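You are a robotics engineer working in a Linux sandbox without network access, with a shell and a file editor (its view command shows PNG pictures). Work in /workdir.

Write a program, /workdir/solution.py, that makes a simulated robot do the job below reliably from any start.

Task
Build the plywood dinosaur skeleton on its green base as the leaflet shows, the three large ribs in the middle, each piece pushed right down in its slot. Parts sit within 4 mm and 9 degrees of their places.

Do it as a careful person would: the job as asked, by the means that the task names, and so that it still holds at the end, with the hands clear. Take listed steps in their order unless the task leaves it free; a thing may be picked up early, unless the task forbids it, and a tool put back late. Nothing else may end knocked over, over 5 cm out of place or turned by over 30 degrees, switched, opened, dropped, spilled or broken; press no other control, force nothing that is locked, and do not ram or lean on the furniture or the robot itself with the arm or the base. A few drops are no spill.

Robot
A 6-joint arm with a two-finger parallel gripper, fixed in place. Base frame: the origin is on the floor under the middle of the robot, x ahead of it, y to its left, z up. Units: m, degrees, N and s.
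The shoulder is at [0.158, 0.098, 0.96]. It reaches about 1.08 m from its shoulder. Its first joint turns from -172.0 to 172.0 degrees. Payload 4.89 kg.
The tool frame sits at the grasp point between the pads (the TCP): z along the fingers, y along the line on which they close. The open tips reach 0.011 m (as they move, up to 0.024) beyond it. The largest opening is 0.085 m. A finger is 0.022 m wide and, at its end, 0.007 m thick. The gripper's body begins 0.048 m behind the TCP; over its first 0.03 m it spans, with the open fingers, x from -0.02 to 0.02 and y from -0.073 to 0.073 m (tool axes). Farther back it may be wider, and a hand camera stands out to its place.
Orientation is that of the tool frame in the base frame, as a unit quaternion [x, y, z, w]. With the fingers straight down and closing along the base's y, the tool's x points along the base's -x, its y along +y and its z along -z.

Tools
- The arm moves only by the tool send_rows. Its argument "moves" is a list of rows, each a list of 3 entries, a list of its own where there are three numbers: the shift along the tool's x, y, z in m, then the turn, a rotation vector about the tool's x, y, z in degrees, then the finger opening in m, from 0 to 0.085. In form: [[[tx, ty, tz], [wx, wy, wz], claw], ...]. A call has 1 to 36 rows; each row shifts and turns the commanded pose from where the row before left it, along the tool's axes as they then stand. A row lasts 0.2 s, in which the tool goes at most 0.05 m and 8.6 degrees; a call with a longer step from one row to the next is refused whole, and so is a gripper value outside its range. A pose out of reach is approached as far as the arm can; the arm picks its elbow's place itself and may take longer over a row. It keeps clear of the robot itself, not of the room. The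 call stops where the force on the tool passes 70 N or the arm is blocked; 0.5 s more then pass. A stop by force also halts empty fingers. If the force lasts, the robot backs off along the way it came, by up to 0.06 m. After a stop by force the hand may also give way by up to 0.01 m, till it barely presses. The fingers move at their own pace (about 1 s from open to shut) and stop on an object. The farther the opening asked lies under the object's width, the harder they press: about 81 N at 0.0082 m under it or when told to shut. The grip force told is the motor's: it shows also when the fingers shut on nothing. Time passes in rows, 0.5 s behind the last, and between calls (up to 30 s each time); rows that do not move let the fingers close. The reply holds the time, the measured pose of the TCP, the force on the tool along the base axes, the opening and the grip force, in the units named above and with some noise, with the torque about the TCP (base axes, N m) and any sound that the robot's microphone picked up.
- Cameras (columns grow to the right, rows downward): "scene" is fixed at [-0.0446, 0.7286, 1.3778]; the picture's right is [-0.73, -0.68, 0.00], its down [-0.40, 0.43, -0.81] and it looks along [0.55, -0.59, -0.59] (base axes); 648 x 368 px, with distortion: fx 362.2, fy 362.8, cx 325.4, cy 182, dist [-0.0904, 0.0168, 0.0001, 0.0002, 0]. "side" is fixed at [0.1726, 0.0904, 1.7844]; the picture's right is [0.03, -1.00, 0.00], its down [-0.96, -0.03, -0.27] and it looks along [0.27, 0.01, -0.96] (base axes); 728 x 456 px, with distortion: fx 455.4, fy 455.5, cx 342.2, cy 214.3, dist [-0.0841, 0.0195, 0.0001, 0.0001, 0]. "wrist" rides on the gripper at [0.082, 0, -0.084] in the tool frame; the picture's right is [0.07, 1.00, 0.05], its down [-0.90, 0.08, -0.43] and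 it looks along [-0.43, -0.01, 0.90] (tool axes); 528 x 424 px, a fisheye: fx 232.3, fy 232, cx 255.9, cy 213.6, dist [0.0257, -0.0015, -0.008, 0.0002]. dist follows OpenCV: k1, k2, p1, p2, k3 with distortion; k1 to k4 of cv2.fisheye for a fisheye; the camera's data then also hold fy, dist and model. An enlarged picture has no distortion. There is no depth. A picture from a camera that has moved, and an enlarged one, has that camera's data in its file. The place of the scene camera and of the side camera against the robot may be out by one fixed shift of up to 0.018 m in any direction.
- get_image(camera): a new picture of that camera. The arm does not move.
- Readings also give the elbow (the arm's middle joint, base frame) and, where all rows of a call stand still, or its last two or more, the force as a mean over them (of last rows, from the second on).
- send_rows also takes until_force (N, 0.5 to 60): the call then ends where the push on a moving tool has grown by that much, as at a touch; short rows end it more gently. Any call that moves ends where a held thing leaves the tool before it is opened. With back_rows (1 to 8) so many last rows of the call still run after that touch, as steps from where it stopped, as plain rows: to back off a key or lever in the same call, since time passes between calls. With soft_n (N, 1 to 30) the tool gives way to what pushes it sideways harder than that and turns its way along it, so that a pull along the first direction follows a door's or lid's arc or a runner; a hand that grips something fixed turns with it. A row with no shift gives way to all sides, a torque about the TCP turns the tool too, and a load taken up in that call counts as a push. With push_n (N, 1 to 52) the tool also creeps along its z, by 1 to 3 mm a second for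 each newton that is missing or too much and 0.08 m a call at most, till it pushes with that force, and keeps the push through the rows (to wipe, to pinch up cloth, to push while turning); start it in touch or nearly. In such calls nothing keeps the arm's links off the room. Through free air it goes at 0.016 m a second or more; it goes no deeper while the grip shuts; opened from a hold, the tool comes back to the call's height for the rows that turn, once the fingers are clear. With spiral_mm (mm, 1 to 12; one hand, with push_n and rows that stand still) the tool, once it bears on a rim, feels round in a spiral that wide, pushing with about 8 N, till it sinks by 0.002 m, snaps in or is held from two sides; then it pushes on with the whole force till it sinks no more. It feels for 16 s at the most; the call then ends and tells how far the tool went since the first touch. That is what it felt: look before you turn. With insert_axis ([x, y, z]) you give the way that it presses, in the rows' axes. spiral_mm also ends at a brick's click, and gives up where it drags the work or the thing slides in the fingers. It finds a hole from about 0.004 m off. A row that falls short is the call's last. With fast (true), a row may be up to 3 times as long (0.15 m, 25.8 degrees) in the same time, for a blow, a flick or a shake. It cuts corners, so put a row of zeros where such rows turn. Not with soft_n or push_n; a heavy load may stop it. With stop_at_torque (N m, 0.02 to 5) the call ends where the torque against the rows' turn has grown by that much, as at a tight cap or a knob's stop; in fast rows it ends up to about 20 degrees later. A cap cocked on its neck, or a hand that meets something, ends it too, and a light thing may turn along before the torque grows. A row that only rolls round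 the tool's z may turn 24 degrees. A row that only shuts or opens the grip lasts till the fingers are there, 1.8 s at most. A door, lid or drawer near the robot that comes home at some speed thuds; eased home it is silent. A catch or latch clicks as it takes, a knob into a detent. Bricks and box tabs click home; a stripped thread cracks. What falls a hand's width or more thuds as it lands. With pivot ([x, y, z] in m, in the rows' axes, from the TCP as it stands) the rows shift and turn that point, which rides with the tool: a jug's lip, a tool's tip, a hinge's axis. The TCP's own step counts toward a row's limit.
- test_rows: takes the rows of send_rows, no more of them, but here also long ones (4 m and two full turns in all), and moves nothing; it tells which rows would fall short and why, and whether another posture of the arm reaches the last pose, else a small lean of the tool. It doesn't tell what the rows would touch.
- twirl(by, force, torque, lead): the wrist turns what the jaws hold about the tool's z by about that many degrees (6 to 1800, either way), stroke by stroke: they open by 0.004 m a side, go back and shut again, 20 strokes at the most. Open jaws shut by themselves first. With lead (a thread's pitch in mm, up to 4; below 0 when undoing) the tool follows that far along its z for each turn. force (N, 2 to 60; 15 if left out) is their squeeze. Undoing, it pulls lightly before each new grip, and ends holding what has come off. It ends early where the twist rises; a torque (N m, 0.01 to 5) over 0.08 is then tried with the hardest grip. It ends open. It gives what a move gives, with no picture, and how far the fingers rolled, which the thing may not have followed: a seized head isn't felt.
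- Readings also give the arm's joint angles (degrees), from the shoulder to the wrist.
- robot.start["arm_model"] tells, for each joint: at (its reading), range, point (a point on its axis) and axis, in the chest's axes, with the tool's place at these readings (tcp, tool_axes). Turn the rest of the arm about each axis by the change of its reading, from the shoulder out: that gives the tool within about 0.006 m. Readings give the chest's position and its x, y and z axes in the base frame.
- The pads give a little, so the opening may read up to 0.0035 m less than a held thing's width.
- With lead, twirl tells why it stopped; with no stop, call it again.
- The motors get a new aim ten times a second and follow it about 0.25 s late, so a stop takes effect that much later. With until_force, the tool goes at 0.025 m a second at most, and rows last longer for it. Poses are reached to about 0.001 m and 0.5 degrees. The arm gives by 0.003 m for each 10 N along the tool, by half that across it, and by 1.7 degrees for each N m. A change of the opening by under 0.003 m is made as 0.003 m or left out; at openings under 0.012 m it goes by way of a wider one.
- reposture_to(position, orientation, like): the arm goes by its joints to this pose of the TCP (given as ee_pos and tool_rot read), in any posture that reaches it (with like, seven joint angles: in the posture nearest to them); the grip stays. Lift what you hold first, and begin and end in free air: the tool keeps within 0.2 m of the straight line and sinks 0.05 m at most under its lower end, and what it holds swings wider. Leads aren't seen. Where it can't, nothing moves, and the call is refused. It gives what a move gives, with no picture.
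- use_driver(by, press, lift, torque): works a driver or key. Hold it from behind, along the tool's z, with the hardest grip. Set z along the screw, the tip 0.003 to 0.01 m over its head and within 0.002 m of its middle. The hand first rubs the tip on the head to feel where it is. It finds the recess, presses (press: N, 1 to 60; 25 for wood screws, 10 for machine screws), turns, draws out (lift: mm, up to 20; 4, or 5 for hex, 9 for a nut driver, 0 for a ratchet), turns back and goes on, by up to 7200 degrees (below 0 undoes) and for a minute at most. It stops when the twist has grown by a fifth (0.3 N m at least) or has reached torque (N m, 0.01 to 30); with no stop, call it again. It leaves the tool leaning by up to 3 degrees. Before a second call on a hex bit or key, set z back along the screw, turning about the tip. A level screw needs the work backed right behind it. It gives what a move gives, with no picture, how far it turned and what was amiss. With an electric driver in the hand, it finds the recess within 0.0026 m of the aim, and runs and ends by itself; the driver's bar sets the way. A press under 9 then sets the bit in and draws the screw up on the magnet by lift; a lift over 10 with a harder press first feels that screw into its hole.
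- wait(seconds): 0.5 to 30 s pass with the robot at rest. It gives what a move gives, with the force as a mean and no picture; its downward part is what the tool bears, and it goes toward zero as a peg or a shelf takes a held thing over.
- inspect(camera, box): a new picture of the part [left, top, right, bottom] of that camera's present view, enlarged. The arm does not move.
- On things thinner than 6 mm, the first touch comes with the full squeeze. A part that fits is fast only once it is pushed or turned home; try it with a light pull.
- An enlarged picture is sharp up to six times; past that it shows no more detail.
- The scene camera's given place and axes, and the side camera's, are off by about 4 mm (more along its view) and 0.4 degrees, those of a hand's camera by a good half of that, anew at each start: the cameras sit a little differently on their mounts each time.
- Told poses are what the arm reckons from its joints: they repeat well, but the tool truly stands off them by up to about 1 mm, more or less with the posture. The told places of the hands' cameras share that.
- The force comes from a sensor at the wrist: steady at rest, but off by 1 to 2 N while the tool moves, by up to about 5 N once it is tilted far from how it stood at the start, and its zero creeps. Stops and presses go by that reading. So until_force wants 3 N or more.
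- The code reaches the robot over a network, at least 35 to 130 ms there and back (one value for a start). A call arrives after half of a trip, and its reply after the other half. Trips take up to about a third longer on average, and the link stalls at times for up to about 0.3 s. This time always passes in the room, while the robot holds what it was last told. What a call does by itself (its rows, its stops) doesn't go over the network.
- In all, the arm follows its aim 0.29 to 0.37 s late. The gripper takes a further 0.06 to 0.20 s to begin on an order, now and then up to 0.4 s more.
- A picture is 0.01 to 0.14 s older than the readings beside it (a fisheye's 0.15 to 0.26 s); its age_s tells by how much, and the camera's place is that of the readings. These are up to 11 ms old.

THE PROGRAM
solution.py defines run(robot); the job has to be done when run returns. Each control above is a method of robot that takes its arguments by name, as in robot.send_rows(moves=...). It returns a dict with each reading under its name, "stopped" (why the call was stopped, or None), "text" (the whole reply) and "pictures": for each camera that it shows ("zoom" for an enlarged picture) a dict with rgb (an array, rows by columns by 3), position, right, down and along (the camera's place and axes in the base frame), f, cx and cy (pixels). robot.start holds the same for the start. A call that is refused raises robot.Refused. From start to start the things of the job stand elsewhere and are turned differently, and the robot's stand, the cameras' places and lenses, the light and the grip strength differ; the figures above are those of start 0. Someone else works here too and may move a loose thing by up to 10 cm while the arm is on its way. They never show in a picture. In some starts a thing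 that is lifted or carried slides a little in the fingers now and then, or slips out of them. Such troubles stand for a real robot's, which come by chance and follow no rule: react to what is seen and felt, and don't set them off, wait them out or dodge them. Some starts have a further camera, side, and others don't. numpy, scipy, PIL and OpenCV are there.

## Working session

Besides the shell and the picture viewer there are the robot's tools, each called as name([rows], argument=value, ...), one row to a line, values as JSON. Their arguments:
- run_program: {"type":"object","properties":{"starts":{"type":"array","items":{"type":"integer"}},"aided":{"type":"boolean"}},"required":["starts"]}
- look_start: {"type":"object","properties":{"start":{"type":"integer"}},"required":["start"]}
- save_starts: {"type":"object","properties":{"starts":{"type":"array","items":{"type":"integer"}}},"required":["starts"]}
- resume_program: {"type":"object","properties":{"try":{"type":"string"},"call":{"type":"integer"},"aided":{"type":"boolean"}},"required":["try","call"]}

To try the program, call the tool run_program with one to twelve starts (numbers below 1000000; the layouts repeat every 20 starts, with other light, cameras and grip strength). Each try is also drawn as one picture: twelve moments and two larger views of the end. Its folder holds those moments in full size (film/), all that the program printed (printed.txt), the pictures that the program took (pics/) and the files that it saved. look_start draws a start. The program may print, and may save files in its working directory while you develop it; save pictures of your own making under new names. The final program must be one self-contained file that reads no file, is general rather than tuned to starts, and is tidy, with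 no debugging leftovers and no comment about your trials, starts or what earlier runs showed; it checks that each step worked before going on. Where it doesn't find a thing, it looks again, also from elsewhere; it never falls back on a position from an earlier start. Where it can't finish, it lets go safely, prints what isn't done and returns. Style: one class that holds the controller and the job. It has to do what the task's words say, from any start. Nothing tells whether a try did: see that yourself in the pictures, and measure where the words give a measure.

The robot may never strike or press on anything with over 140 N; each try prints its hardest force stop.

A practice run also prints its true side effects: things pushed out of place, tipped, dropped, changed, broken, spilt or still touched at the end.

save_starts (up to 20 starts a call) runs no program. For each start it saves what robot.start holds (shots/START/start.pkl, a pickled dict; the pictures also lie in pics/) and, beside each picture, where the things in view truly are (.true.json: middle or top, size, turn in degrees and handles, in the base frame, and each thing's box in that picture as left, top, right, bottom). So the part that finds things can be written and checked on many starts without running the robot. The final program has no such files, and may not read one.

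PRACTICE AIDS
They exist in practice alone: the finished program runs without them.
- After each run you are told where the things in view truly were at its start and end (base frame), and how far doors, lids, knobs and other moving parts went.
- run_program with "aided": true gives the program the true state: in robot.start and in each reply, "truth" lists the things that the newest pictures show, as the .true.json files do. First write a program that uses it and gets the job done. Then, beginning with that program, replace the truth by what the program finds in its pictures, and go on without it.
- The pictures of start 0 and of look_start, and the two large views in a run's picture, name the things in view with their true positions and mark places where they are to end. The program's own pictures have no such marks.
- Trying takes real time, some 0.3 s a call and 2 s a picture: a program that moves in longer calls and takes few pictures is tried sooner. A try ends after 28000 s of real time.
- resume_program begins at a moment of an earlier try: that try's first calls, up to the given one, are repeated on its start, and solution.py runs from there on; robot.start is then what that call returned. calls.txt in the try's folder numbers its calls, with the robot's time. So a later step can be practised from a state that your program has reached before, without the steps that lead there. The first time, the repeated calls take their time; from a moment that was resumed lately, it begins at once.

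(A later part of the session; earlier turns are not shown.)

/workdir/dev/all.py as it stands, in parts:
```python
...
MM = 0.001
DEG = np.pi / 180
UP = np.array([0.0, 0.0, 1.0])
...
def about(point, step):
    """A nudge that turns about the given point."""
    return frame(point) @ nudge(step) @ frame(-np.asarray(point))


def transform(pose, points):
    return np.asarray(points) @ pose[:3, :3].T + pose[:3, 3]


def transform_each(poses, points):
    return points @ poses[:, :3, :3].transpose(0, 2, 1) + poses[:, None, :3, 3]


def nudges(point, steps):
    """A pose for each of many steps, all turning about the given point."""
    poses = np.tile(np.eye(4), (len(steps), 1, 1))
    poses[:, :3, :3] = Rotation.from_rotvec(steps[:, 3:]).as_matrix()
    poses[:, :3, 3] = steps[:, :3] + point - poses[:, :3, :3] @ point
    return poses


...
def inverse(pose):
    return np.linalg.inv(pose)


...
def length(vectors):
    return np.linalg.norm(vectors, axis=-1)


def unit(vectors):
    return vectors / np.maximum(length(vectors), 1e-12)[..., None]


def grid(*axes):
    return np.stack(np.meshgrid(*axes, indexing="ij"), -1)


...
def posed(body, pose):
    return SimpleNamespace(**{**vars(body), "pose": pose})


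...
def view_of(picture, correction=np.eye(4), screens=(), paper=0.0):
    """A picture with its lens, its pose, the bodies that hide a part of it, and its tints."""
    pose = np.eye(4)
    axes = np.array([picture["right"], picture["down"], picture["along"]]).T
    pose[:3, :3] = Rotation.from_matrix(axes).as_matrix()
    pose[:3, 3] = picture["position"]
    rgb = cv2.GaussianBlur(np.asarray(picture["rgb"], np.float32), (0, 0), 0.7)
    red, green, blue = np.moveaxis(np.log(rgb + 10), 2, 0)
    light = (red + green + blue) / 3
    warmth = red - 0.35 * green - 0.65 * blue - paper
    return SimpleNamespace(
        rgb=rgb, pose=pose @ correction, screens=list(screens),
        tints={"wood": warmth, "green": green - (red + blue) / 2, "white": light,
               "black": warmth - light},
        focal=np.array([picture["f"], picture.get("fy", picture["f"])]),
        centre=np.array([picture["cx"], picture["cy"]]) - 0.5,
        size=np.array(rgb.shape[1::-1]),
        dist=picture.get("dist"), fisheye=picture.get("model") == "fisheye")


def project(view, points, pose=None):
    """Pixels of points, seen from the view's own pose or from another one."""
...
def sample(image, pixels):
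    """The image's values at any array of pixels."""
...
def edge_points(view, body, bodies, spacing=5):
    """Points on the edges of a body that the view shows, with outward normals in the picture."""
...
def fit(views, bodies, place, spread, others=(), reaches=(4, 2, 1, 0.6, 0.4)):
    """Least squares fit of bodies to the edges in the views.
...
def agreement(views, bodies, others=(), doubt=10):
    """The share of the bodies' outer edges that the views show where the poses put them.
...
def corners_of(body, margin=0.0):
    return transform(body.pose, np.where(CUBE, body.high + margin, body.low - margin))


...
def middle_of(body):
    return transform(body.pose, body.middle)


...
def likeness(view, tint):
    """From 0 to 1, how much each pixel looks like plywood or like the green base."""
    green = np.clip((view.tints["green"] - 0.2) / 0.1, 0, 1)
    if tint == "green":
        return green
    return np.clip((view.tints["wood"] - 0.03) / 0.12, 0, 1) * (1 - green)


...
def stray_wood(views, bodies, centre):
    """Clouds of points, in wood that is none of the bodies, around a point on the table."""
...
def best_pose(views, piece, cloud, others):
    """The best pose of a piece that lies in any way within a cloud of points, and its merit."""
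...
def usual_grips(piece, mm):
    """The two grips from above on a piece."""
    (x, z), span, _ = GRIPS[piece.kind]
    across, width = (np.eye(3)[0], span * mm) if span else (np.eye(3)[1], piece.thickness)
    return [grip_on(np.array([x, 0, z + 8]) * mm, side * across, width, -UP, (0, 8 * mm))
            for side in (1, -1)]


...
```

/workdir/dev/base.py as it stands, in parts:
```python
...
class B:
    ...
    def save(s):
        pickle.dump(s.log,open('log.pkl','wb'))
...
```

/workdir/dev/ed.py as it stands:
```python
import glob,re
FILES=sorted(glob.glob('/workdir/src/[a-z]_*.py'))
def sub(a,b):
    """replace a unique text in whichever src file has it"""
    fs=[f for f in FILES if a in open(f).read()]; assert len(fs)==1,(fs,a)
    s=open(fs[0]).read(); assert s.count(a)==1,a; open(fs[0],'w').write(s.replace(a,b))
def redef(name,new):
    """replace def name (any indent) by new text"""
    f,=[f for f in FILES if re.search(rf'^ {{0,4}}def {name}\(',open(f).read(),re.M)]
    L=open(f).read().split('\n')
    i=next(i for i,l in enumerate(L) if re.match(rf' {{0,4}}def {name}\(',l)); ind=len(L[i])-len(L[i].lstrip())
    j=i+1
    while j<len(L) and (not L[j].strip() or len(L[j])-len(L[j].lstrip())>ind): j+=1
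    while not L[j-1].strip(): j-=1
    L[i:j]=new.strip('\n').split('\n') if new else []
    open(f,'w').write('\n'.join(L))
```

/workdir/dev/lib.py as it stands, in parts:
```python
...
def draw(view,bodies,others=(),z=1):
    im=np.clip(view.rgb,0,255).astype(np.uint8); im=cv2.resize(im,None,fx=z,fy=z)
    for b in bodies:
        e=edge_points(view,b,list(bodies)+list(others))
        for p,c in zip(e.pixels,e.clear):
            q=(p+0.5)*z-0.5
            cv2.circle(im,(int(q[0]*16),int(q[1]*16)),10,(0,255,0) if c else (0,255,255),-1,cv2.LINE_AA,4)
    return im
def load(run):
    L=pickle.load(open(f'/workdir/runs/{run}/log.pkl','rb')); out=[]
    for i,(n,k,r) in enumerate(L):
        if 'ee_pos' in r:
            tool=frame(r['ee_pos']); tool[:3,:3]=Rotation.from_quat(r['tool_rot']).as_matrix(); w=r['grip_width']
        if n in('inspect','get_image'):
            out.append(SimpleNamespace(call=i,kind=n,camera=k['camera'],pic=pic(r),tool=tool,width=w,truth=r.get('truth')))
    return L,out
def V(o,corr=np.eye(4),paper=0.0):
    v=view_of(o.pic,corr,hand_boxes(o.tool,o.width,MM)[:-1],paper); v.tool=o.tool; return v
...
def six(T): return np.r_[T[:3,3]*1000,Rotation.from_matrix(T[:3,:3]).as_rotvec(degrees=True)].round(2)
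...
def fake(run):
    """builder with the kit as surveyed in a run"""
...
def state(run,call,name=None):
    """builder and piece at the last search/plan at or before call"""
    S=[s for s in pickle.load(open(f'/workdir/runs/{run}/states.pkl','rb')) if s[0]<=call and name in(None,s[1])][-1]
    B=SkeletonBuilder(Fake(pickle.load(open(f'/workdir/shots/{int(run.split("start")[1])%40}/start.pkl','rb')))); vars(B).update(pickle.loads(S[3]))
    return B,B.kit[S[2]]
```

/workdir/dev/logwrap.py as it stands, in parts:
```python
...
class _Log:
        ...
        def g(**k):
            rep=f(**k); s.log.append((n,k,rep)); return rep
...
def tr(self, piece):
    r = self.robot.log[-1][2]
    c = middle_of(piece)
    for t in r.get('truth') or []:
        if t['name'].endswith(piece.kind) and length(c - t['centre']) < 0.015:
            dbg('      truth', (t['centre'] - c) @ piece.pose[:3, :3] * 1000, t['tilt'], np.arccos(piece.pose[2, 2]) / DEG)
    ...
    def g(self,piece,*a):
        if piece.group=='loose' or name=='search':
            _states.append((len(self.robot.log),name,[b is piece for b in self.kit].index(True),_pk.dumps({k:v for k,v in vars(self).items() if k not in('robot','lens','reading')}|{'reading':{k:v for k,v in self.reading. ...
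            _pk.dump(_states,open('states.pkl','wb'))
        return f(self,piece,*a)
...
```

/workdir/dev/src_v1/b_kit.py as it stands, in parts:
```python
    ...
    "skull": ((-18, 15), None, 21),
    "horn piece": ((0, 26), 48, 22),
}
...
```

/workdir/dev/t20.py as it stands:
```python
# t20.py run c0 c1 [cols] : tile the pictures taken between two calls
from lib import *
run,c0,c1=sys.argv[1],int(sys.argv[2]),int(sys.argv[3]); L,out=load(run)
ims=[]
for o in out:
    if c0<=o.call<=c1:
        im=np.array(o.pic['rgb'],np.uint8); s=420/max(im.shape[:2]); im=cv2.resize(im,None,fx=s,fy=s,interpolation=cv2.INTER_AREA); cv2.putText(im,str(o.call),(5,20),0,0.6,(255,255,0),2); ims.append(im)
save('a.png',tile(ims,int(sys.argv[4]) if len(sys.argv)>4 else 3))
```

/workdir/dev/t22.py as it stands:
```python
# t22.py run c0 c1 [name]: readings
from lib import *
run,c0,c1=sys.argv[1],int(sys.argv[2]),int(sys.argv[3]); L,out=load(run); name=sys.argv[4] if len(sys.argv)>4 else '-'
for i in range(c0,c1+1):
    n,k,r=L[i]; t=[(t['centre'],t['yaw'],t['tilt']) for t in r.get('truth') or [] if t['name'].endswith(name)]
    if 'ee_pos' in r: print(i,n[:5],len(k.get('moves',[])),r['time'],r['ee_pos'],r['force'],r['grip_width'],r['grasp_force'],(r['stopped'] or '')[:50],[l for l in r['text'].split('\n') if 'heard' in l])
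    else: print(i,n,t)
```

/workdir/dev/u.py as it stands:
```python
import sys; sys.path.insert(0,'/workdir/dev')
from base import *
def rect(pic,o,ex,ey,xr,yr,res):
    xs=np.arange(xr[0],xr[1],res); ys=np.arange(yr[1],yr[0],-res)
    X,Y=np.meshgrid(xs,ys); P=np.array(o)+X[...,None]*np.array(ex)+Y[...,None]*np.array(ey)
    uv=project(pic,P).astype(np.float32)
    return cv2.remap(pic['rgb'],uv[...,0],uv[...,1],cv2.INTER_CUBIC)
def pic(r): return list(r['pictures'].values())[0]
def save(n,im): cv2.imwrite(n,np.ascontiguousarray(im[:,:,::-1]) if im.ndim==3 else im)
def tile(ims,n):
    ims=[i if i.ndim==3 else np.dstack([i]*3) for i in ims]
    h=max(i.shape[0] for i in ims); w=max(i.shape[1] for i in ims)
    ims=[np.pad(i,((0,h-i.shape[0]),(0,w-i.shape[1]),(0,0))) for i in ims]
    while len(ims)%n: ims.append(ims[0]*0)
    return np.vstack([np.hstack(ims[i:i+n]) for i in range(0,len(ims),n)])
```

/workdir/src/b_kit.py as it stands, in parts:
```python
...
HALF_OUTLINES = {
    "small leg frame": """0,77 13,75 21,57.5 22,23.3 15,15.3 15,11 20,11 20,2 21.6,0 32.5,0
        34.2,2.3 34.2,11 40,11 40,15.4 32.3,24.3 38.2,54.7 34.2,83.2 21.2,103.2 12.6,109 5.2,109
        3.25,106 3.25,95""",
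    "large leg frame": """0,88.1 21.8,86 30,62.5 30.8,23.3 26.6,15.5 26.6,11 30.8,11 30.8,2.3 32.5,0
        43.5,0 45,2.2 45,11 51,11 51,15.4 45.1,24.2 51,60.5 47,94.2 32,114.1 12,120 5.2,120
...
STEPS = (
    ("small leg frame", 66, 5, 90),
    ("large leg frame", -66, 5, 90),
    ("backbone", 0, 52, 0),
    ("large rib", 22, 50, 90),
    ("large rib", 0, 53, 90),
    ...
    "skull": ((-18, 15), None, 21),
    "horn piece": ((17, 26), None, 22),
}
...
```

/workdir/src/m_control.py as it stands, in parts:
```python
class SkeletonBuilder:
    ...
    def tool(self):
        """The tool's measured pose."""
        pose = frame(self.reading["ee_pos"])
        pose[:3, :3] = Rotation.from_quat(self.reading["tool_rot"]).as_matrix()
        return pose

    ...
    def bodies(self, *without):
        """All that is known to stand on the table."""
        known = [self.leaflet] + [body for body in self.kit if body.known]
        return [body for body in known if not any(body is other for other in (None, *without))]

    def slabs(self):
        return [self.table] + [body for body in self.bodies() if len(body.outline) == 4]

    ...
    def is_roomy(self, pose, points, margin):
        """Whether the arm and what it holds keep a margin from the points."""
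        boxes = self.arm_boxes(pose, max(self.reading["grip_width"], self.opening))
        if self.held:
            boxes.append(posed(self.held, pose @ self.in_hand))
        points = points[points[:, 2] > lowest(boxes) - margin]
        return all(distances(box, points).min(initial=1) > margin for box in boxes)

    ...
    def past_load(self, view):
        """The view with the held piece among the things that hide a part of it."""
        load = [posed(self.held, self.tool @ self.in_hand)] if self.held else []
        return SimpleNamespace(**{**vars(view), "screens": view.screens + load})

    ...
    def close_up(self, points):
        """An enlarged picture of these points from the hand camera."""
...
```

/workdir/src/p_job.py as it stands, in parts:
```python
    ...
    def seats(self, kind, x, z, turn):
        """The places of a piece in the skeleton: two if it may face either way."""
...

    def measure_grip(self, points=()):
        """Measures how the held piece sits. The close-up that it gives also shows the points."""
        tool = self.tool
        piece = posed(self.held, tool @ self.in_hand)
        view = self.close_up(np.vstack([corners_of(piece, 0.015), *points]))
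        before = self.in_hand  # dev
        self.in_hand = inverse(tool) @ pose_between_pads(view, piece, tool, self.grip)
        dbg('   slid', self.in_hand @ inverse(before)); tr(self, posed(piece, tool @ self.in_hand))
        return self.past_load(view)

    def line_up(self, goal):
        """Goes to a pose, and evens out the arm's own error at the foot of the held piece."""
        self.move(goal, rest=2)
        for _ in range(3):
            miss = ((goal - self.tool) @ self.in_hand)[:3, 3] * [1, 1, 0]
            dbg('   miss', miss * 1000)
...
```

View /workdir/runs/022_start37/film.png

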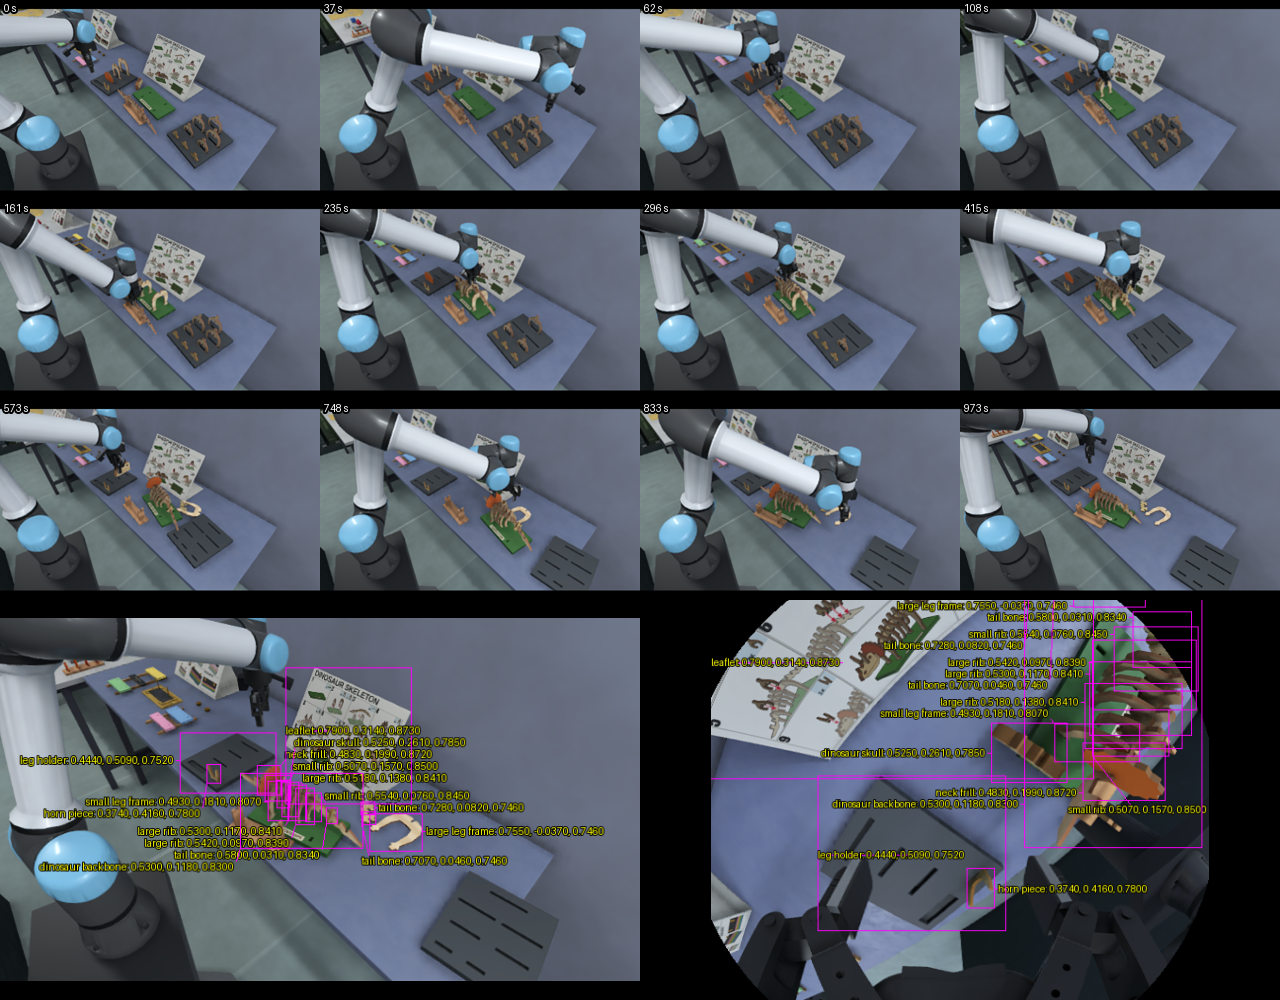

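```bash
cd /workdir/dev && python3 t22.py 022_start37 231 246 'base' | cut -c1-200; grep -A8 "STEP skull" ../runs/022_start37/dbg.txt | cut -c1-170; python3 - <<'EOF'
from lib import *
L,out=load('022_start37')
for i in range(232,244): print(i,[(t['name'][-8:],t['centre'],t['yaw'],t['tilt']) for t in L[i][2].get('truth') or [] if t['name'].endswith(('base','frill','backbone','skull'))])
EOF
python3 t20.py 022_start37 230 245
```

```text
231 send_ 2 459.8 [0.5678, 0.2788, 0.9063] [0.3, 0.0, -0.1] 0.016 0.1  []
232 send_ 3 461.1 [0.5677, 0.2787, 0.9419] [0.3, 0.0, -0.9] 0.016 0.0  []
233 send_ 16 465.1 [0.567, 0.2792, 0.9526] [0.3, 0.0, -1.0] 0.016 0.1  []
234 inspect [([0.58, 0.182, 0.752], -82.0, 0)]
235 send_ 24 470.9 [0.5733, 0.3703, 0.9528] [0.4, -0.6, -0.6] 0.016 0.1  []
236 inspect [([0.58, 0.182, 0.752], -82.0, 0)]
237 send_ 17 477.8 [0.5893, 0.3885, 0.8136] [0.3, -0.1, -0.1] 0.0288 0.0  []
238 send_ 10 480.5 [0.5892, 0.3884, 0.7782] [0.1, -0.6, 0.1] 0.0288 0.0  []
239 send_ 2 482.0 [0.5892, 0.3884, 0.7782] [0.2, -0.4, 0.3] 0.0195 36.8  []
240 send_ 5 483.8 [0.5894, 0.3886, 0.8082] [0.4, -0.3, -2.1] 0.0195 36.4  []
241 send_ 15 487.5 [0.555, 0.3637, 0.9649] [0.5, 0.1, -1.0] 0.02 36.6  ['heard: thud, thud, thud, thud']
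242 inspect []
243 send_ 32 495.6 [0.7304, -0.156, 0.9809] [0.1, 0.0, -0.9] 0.0195 37.1  []
244 get_image [([0.596, 0.117, 0.752], -90.0, 0)]
245 send_ 12 498.8 [0.6609, 0.0421, 0.9827] [0.5, -0.8, -1.2] 0.0195 36.9  []
246 get_image [([0.596, 0.117, 0.752], -90.0, 0)]
STEP skull 465.1 235
   fit skull 1 0.9638 <0.7 -0.4 0.0 | 0.0 -0.0 -0.6>
   fit skull 1 0.9638 <0.1 0.1 0.1 | 0.1 -0.1 0.0>
      truth [-0.578, 0.056, 0.108] 0 0.1498
  plan seat w20 at[23 21] l0/0 f1.0 c2
  shut 0.0195 0.01966 [0.2, -0.4, 0.3] <-0.1 -0.6 -0.0 | 0.2 0.0 -0.1> lean 0.1498 twist -155.3 155.1
   slid <-0.2 0.3 -0.3 | -0.0 0.0 0.0>
      truth [-0.378, 0.605, 0.052] 0 0.1502
   fit base 13 0.06329 <0.0 -0.0 0.0 | -0.0 -0.0 -0.0>
232 [('ck frill', [0.566, 0.279, 0.869], 8.0, 0), ('ur skull', [0.574, 0.37, 0.768], -131.0, 0), ('backbone', [0.58, 0.181, 0.84], -82.0, 0), ('ton base', [0.58, 0.182, 0.752], -82.0, 0)]
233 [('ck frill', [0.566, 0.279, 0.869], 8.0, 0), ('ur skull', [0.574, 0.37, 0.768], -131.0, 0), ('backbone', [0.58, 0.181, 0.84], -82.0, 0), ('ton base', [0.58, 0.182, 0.752], -82.0, 0)]
234 [('ck frill', [0.566, 0.279, 0.869], 8.0, 0), ('ur skull', [0.574, 0.37, 0.768], -131.0, 0), ('backbone', [0.58, 0.181, 0.84], -82.0, 0), ('ton base', [0.58, 0.182, 0.752], -82.0, 0)]
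235 [('ck frill', [0.566, 0.279, 0.869], 8.0, 0), ('ur skull', [0.574, 0.37, 0.768], -131.0, 0), ('backbone', [0.58, 0.181, 0.84], -82.0, 0), ('ton base', [0.58, 0.182, 0.752], -82.0, 0)]
236 [('ck frill', [0.566, 0.279, 0.869], 8.0, 0), ('ur skull', [0.574, 0.37, 0.768], -131.0, 0), ('backbone', [0.58, 0.181, 0.84], -82.0, 0), ('ton base', [0.58, 0.182, 0.752], -82.0, 0)]
237 [('ck frill', [0.566, 0.279, 0.869], 8.0, 0), ('ur skull', [0.574, 0.37, 0.768], -131.0, 0), ('backbone', [0.58, 0.181, 0.84], -82.0, 0)]
238 [('ck frill', [0.566, 0.279, 0.869], 8.0, 0), ('ur skull', [0.574, 0.37, 0.768], -131.0, 0), ('backbone', [0.58, 0.181, 0.84], -82.0, 0), ('ton base', [0.58, 0.182, 0.752], -82.0, 0)]
239 [('ck frill', [0.566, 0.279, 0.869], 8.0, 0), ('ur skull', [0.574, 0.371, 0.768], -131.0, 0), ('backbone', [0.58, 0.181, 0.84], -82.0, 0), ('ton base', [0.58, 0.182, 0.752], -82.0, 0)]
240 [('ck frill', [0.567, 0.277, 0.874], 8.0, 2), ('ur skull', [0.574, 0.371, 0.798], -131.0, 0), ('backbone', [0.581, 0.18, 0.842], -82.0, 2)]
241 [('ck frill', [0.596, 0.203, 0.877], 0.0, 12), ('ur skull', [0.558, 0.34, 0.955], -83.0, 0), ('backbone', [0.596, 0.111, 0.833], -90.0, 9)]
242 [('ck frill', [0.596, 0.203, 0.877], 0.0, 12), ('ur skull', [0.558, 0.34, 0.955], -83.0, 0), ('backbone', [0.596, 0.111, 0.833], -90.0, 9)]
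243 [('ck frill', [0.596, 0.203, 0.877], 0.0, 12), ('ur skull', [0.716, -0.136, 0.971], 125.0, 0), ('backbone', [0.596, 0.111, 0.833], -90.0, 9), ('ton base', [0.596, 0.117, 0.752], -90.0, 0)]
```

View /workdir/dev/a.png

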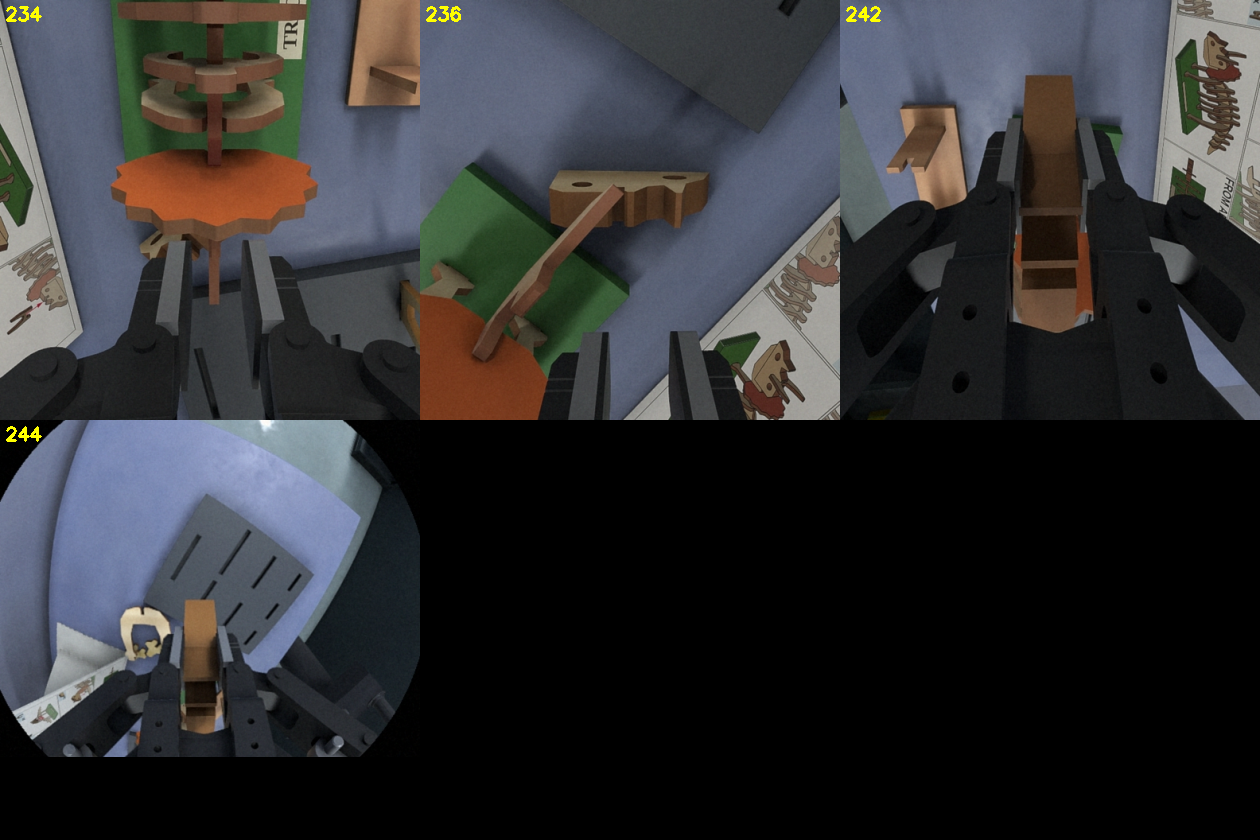

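```bash
cd /workdir/dev; python3 - <<'EOF'
from lib import *
ims=[]
for run,calls in(('022_start34',range(258,263)),('022_start35',range(261,273))):
    L,out=load(run)
    for o in out:
        if o.call in calls and (o.kind=='inspect' or o.call<263):
            im=np.array(o.pic['rgb'],np.uint8); s=420/max(im.shape[:2]); im=cv2.resize(im,None,fx=s,fy=s,interpolation=cv2.INTER_AREA); cv2.putText(im,str(o.call),(5,20),0,0.6,(255,255,0),2); ims.append(im)
save('a.png',tile(ims,3))
EOF
grep -A30 "SLIPPED neck" ../runs/022_start35/dbg.txt | grep "cloud\|poses\|fit base" | cut -c1-150
```

```text
   fit base 12 0.7787 <0.5 -0.2 0.1 | -0.0 0.0 -0.1>
   fit base 12 0.7776 <0.5 -0.2 0.1 | -0.0 0.0 -0.1>
   cloud 4133 [0.274, 0.693, 0.851] 4582 [0.273, 0.692, 0.851]
   poses neck frill 0.7221 [0.219, 0.216, 0.198, 0.255, 0.21, 0.233, 0.251, 0.253, 0.254, 0.207, 0.247, 0.224]
   cloud 148 [0.331, 0.789, 0.795] 174 [0.33, 0.79, 0.791]
   poses neck frill 0.00274 [0.214, 0.375, 0.304, 0.286, 0.289, 0.253, 0.278, 0.242, 0.275, 0.271, 0.262, 0.275]
   cloud 289 [0.412, 0.743, 0.83] 289 [0.412, 0.743, 0.83]
   poses neck frill 0.444 [0.338, 0.343, 0.388, 0.379, 0.378, 0.37, 0.414, 0.418, 0.379, 0.435, 0.405, 0.419]
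   fit base 12 0.8442 <0.0 -0.0 -0.1 | 0.0 0.0 0.0>
   cloud 1135 [0.247, 0.686, 0.848] 1469 [0.252, 0.686, 0.849]
   poses neck frill 0.5072 [0.239, 0.238, 0.269, 0.234, 0.249, 0.256, 0.247, 0.254, 0.291, 0.229, 0.189, 0.222]
   cloud 211 [0.248, 0.741, 0.771] 211 [0.248, 0.741, 0.771]
   poses neck frill 0 [0.5, 0.406, 0.345, 0.28, 0.324, 0.319, 0.323, 0.221, 0.225, 0.255, 0.314, 0.416]
   cloud 139 [0.421, 0.734, 0.824] 139 [0.421, 0.734, 0.824]
   poses neck frill 0.4539 [0.413, 0.475, 0.392, 0.389, 0.401, 0.359, 0.413, 0.367, 0.428, 0.336, 0.391, 0.443]
   cloud 28 [0.326, 0.638, 0.91] 657 [0.288, 0.671, 0.886]
   poses neck frill 0.7213 [0.305, 0.303, 0.301, 0.28, 0.288, 0.278, 0.282, 0.351, 0.28, 0.284, 0.269, 0.302]
   cloud 28 [0.226, 0.713, 0.885] 128 [0.251, 0.708, 0.874]
```

View /workdir/dev/a.png

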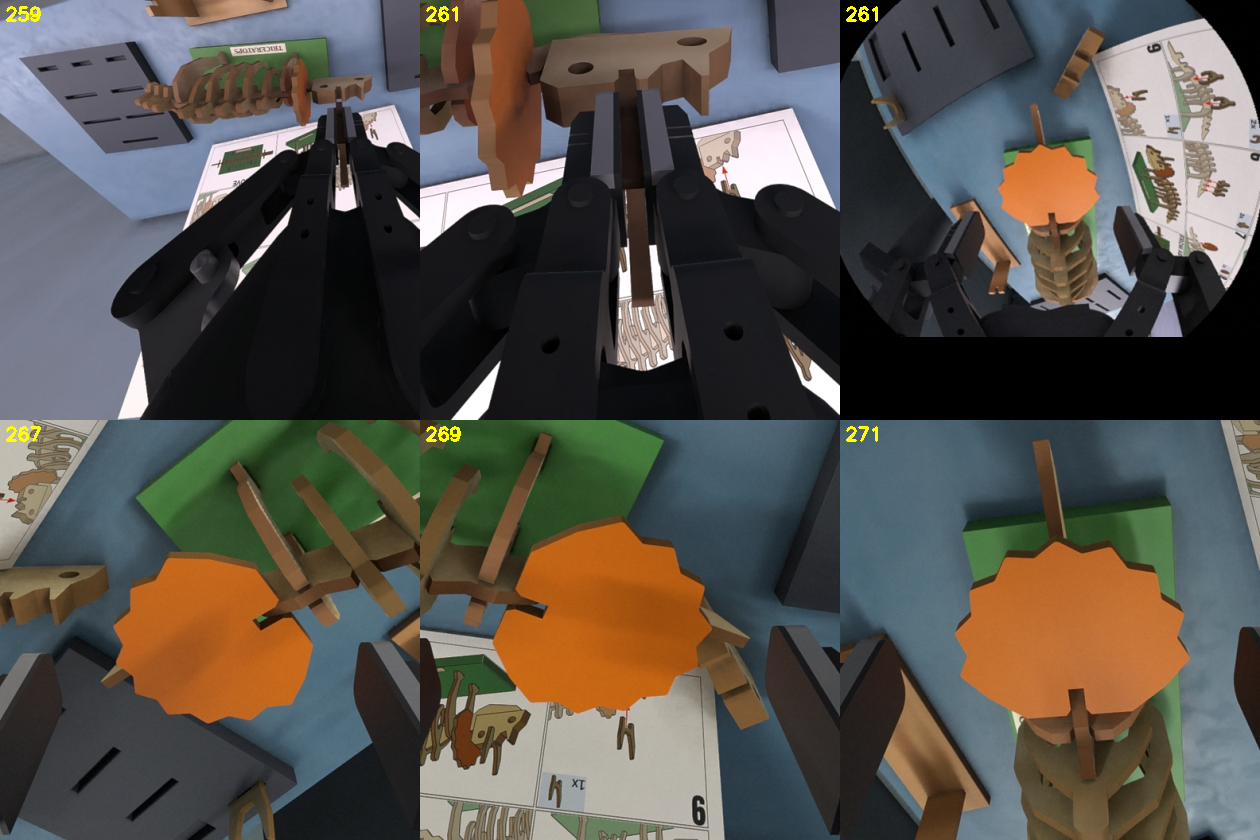

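```bash
cd /workdir/dev && cat > t25.py <<'EOF'
from lib import *
run='022_start35'; B,p=state(run,265,'search'); p.known=False; L,out=load(run)
views=[V(o,B.correction,B.paper) for o in out if 267<=o.call<=271]
v=views[1]; h,w=v.rgb.shape[:2]; print('frill pixel',v.rgb[h//2,w//2],'green likeness',likeness(v,'green')[h//2,w//2])
cl=stray_wood(views,B.bodies(),np.array([0.274,0.693,B.site[2,3]])); m,p.pose=best_pose(views,p,cl[0],B.bodies()); print(m,middle_of(p))
EOF
python3 t25.py; python3 - <<'EOF'
from ed import *
sub('''        tints={"wood": warmth, "green": green - (red + blue) / 2, "white": light,
               "black": warmth - light},''','''        tints={"wood": warmth, "white": light, "black": warmth - light,
               "green": np.minimum(green - (red + blue) / 2, 2 * (green - red))},''')
EOF
python3 t25.py
```

```text
frill pixel [169.91978   84.47418   14.991152] green likeness 1.0
   poses neck frill 0.646 [0.217 0.2   0.197 0.267 0.256 0.221 0.221 0.308 0.271 0.233 0.246 0.198]
0.3079268292682927 [0.27295883 0.67496155 0.83883228]
frill pixel [169.91978   84.47418   14.991152] green likeness 0.0
   poses neck frill 2.176 [0.933]
0.9327902240325866 [0.27270756 0.69340234 0.86621706]
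```

```bash
cd /workdir/dev && python3 - <<'EOF'
from ed import *
sub('"horn piece": ((17, 26), None, 22)','"horn piece": ((0, 26), 48, 22)')
redef('pose_between_pads','''
def pose_between_pads(view, piece, tool, grip, others):
    """The pose of a held piece after the slide between the pads that best suits its edges."""
    in_hand = inverse(tool) @ piece.pose
    pad = transform(in_hand, grip.point)
    lever = length(piece.skin - grip.point).max()

    def fitted(start, spread, reaches):
        def place(x):
            return [tool @ about(pad, x) @ start], [view.pose]

        spread = np.array(spread) * np.repeat([MM, DEG], 3)
        (pose,), _ = place(fit([view], [piece], place, spread, others, reaches))
        return agreement([view], [posed(piece, pose)], others), pose

    down = unit(UP @ tool[:3, :3] * [-1, 0, -1])
    slides = grid(np.arange(-1.5, 11, 0.5), [-0.6, 0, 0.6], np.arange(-12, 13)).reshape(-1, 3)
    steps = np.hstack([slides[:, :2] @ [down, np.cross(down, [0, 1, 0])],
                       slides[:, 2:] * [0, 0.6 / lever, 0]]) * MM
    poses = nudges(pad, steps) @ in_hand
    edges = edge_points(view, piece, [piece], spacing=3)
    pixels = project(view, transform_each(tool @ poses, edges.local))
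    image = np.log(view.rgb + 10)
    rise = sample(image, pixels + 1.2 * edges.normals) - sample(image, pixels - 1.2 * edges.normals)
    telling = (pixels * edges.normals).sum(-1).std(0) > 0.4 * MM * edges.scale
    merit = np.tanh(length(rise) / 0.15)[:, telling].sum(1) / (telling.sum() + 10)
    play = 0.1 if grip.by_faces else 1
    best = fitted(poses[np.argmax(merit - np.abs(slides) @ [0.004, 0.04, 0.008])],
                  (0.3, 0.3, 0.5, play, 0.5 * MM / lever / DEG, play), (0.9, 0.6, 0.4))
    dbg('   held', best[0])

    # A piece that is held by its edges may also have tipped in its own plane.
    if not grip.by_faces and best[0] < 0.7:
        for tilt, rise in product((0, -7, 7), (0, -4, 4)):
            tipped = fitted(about(pad, [0, 0, rise * MM, tilt * DEG, 0, 0]) @ in_hand,
                            (0.2, 1, 3, 5, 3, 1), (4, 2, 1, 0.6, 0.4))
            if tipped[0] > max(best[0] + 0.1, 0.75):
                best = tipped
                dbg('   TIPPED', best[0])
    return best[1]
''')
redef('measure_grip','''
    def measure_grip(self, points=()):
        """Measures how the held piece sits. The close-up that it gives also shows the points."""
        view = self.close_up(np.vstack([corners_of(self.load(), 0.015), *points]))
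        before = self.in_hand  # dev
        pose = pose_between_pads(view, self.load(), self.tool, self.grip, self.bodies())
        self.in_hand = inverse(self.tool) @ pose
        dbg('   slid', self.in_hand @ inverse(before)); tr(self, self.load())
        return self.past_load(view)

    def grip_agreement(self):
        """How well the held piece is seen to sit where it was last measured."""
        view = self.close_up(corners_of(self.load(), 0.015))
        return agreement([view], [self.load()], self.bodies(), doubt=30)
''')
sub('''    def slabs(self):''','''    def load(self, pose=None):
        """The held piece, with the tool where it is or at another pose."""
        return posed(self.held, (self.tool if pose is None else pose) @ self.in_hand)

    def slabs(self):''')
sub('''self.opening))
        if self.held:
            boxes.append(posed(self.held, pose @ self.in_hand))''','''self.opening))
        if self.held:
            boxes.append(self.load(pose))''')
sub("boxes.append(posed(self.held, pose @ self.in_hand))","boxes.append(self.load(pose))")
sub("load = [posed(self.held, self.tool @ self.in_hand)] if self.held else []","load = [self.load()] if self.held else []")
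EOF
cat > t26.py <<'EOF'
# in-hand fits on all edge grips of logged runs, with the skeleton behind
from lib import *
A=[]
def dbg(*a): A.append(a[1]) 
import lib; lib.dbg=dbg
for run in sys.argv[1:]:
    L,out=load(run); B=fake(run); calls=[int(l.split()[-1]) for l in open(f'../runs/{run}/dbg.txt') if l.startswith('STEP')]+[9999]; res=[]
    for n,step in enumerate(STEPS[:len(calls)-1]):
        p=next(b for b in B.kit if b.kind==step[0] and b.group!='skeleton'); p.known=False; g=usual_grips(p,B.mm)[0]
        for o in out:
            if calls[n]<o.call<=min(calls[n+1],calls[n]+12) and abs(o.width-g.width)<0.002 and L[o.call-1][2]['grasp_force']>20 and step[0] in HALF_OUTLINES:
                A.clear(); ih=inverse(g.pose); pose=pose_between_pads(V(o,B.correction,B.paper),posed(p,o.tool@ih),o.tool,g,B.bodies())
                res.append(f'{n+1}:{A[0]:.2f}')
                if len(A)>1: res.append(f'TIP {np.round(A,2)} {six(inverse(o.tool)@pose@inverse(ih))} {transform(inverse(o.tool)@pose,p.middle)*1000}')
        p.pose=B.base.pose@B.seats(*step)[0].local; p.group='skeleton'; p.known=True
    print(run,' '.join(res),flush=True)
EOF
python3 t26.py 021_start31 021_start27 021_start28 021_start29 021_start30 016_start12 016_start0
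```

```text
021_start31 1:0.94 1:0.95 2:0.95 2:0.95 4:0.93 4:0.94 5:0.90 5:0.94 6:0.86 6:0.91 7:0.93 7:0.91 8:0.88 8:0.85 9:0.86 9:0.89 10:0.91 10:0.87 11:0.91 11:0.88 12:0.81 12:0.93 14:0.53 TIP [0.53 0.86] [-0.02  1.53 -4.09  8.55 -0.04 -0.04] [-0.03346906 -1.23704559 14.33235978] 14:0.51 TIP [0.51 0.96] [ 0.11  1.91 -3.94  8.55  0.03 -0.31] [ 0.11026266 -0.86464194 14.48325357]
021_start27 1:0.92 1:0.92 2:0.91 2:0.96 4:0.84 4:0.95 5:0.94 5:0.93 6:0.92 6:0.95 7:0.89 7:0.90 8:0.93 8:0.91 9:0.90 9:0.95 10:0.90 10:0.95 11:0.92 11:0.88 12:0.84 12:0.91 14:0.89 14:0.95
021_start28 1:0.93 1:0.96 2:0.95 2:0.20 4:0.87 4:0.95 5:0.94 5:0.96 6:0.91 6:0.96 7:0.90 7:0.93 8:0.92 8:0.86 9:0.85 9:0.96 10:0.90 10:0.95 11:0.92 11:0.90 12:0.84 12:0.46 14:0.56 14:0.74
021_start29 1:0.94 1:0.95 2:0.93 2:0.95 4:0.87 4:0.97 5:0.93 5:0.96 6:0.93 6:0.94 7:0.87 7:0.91 8:0.93 8:0.88 9:0.87 9:0.96 10:0.92 10:0.96 11:0.92 11:0.92 12:0.85 12:0.88 14:0.75 14:0.78
021_start30 1:0.93 1:0.95 2:0.85 2:0.85 4:0.91 4:0.94 5:0.90 5:0.95 6:0.84 6:0.92 7:0.89 7:0.94 8:0.88 8:0.91 9:0.68 9:0.85 10:0.79 10:0.87 11:0.77 11:0.92 12:0.86 12:0.94 14:0.86 14:0.89
016_start12 1:0.91 1:0.93 2:0.94 2:0.95 4:0.83 4:0.95 5:0.87 5:0.96 6:0.89 6:0.92 7:0.90 7:0.90 8:0.94 8:0.86 9:0.89 9:0.96 10:0.92 10:0.95 11:0.92 11:0.96 12:0.81 12:0.90 14:0.88 14:0.87
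016_start0 7:0.91 7:0.93 8:0.90 8:0.87 9:0.90 9:0.95 10:0.92 10:0.95 11:0.92 11:0.95 12:0.83 12:0.93 14:0.78 14:0.77
```

```bash
cd /workdir/dev && python3 - <<'EOF'
from lib import *
run='021_start28'; L,out=load(run); B=fake(run); calls=[int(l.split()[-1]) for l in open(f'../runs/{run}/dbg.txt') if l.startswith('STEP')]
ims=[];w=[]
for n,j in((1,1),(11,1),(13,0)):
    p=next(b for b in B.kit if b.kind==STEPS[n][0]); g=usual_grips(p,B.mm)[0]
    o=[o for o in out if calls[n]<o.call<=calls[n]+12 and abs(o.width-g.width)<0.002][j]
    v=V(o,B.correction,B.paper); ims.append(cv2.resize(draw(v,[posed(p,o.tool@inverse(g.pose))]),(360,360))); w.append(cv2.resize(np.clip(v.tints['wood']*200+80,0,255).astype(np.uint8),(360,360)))
save('a.png',tile(ims+w,3))
EOF
```

```text
(no output)
```

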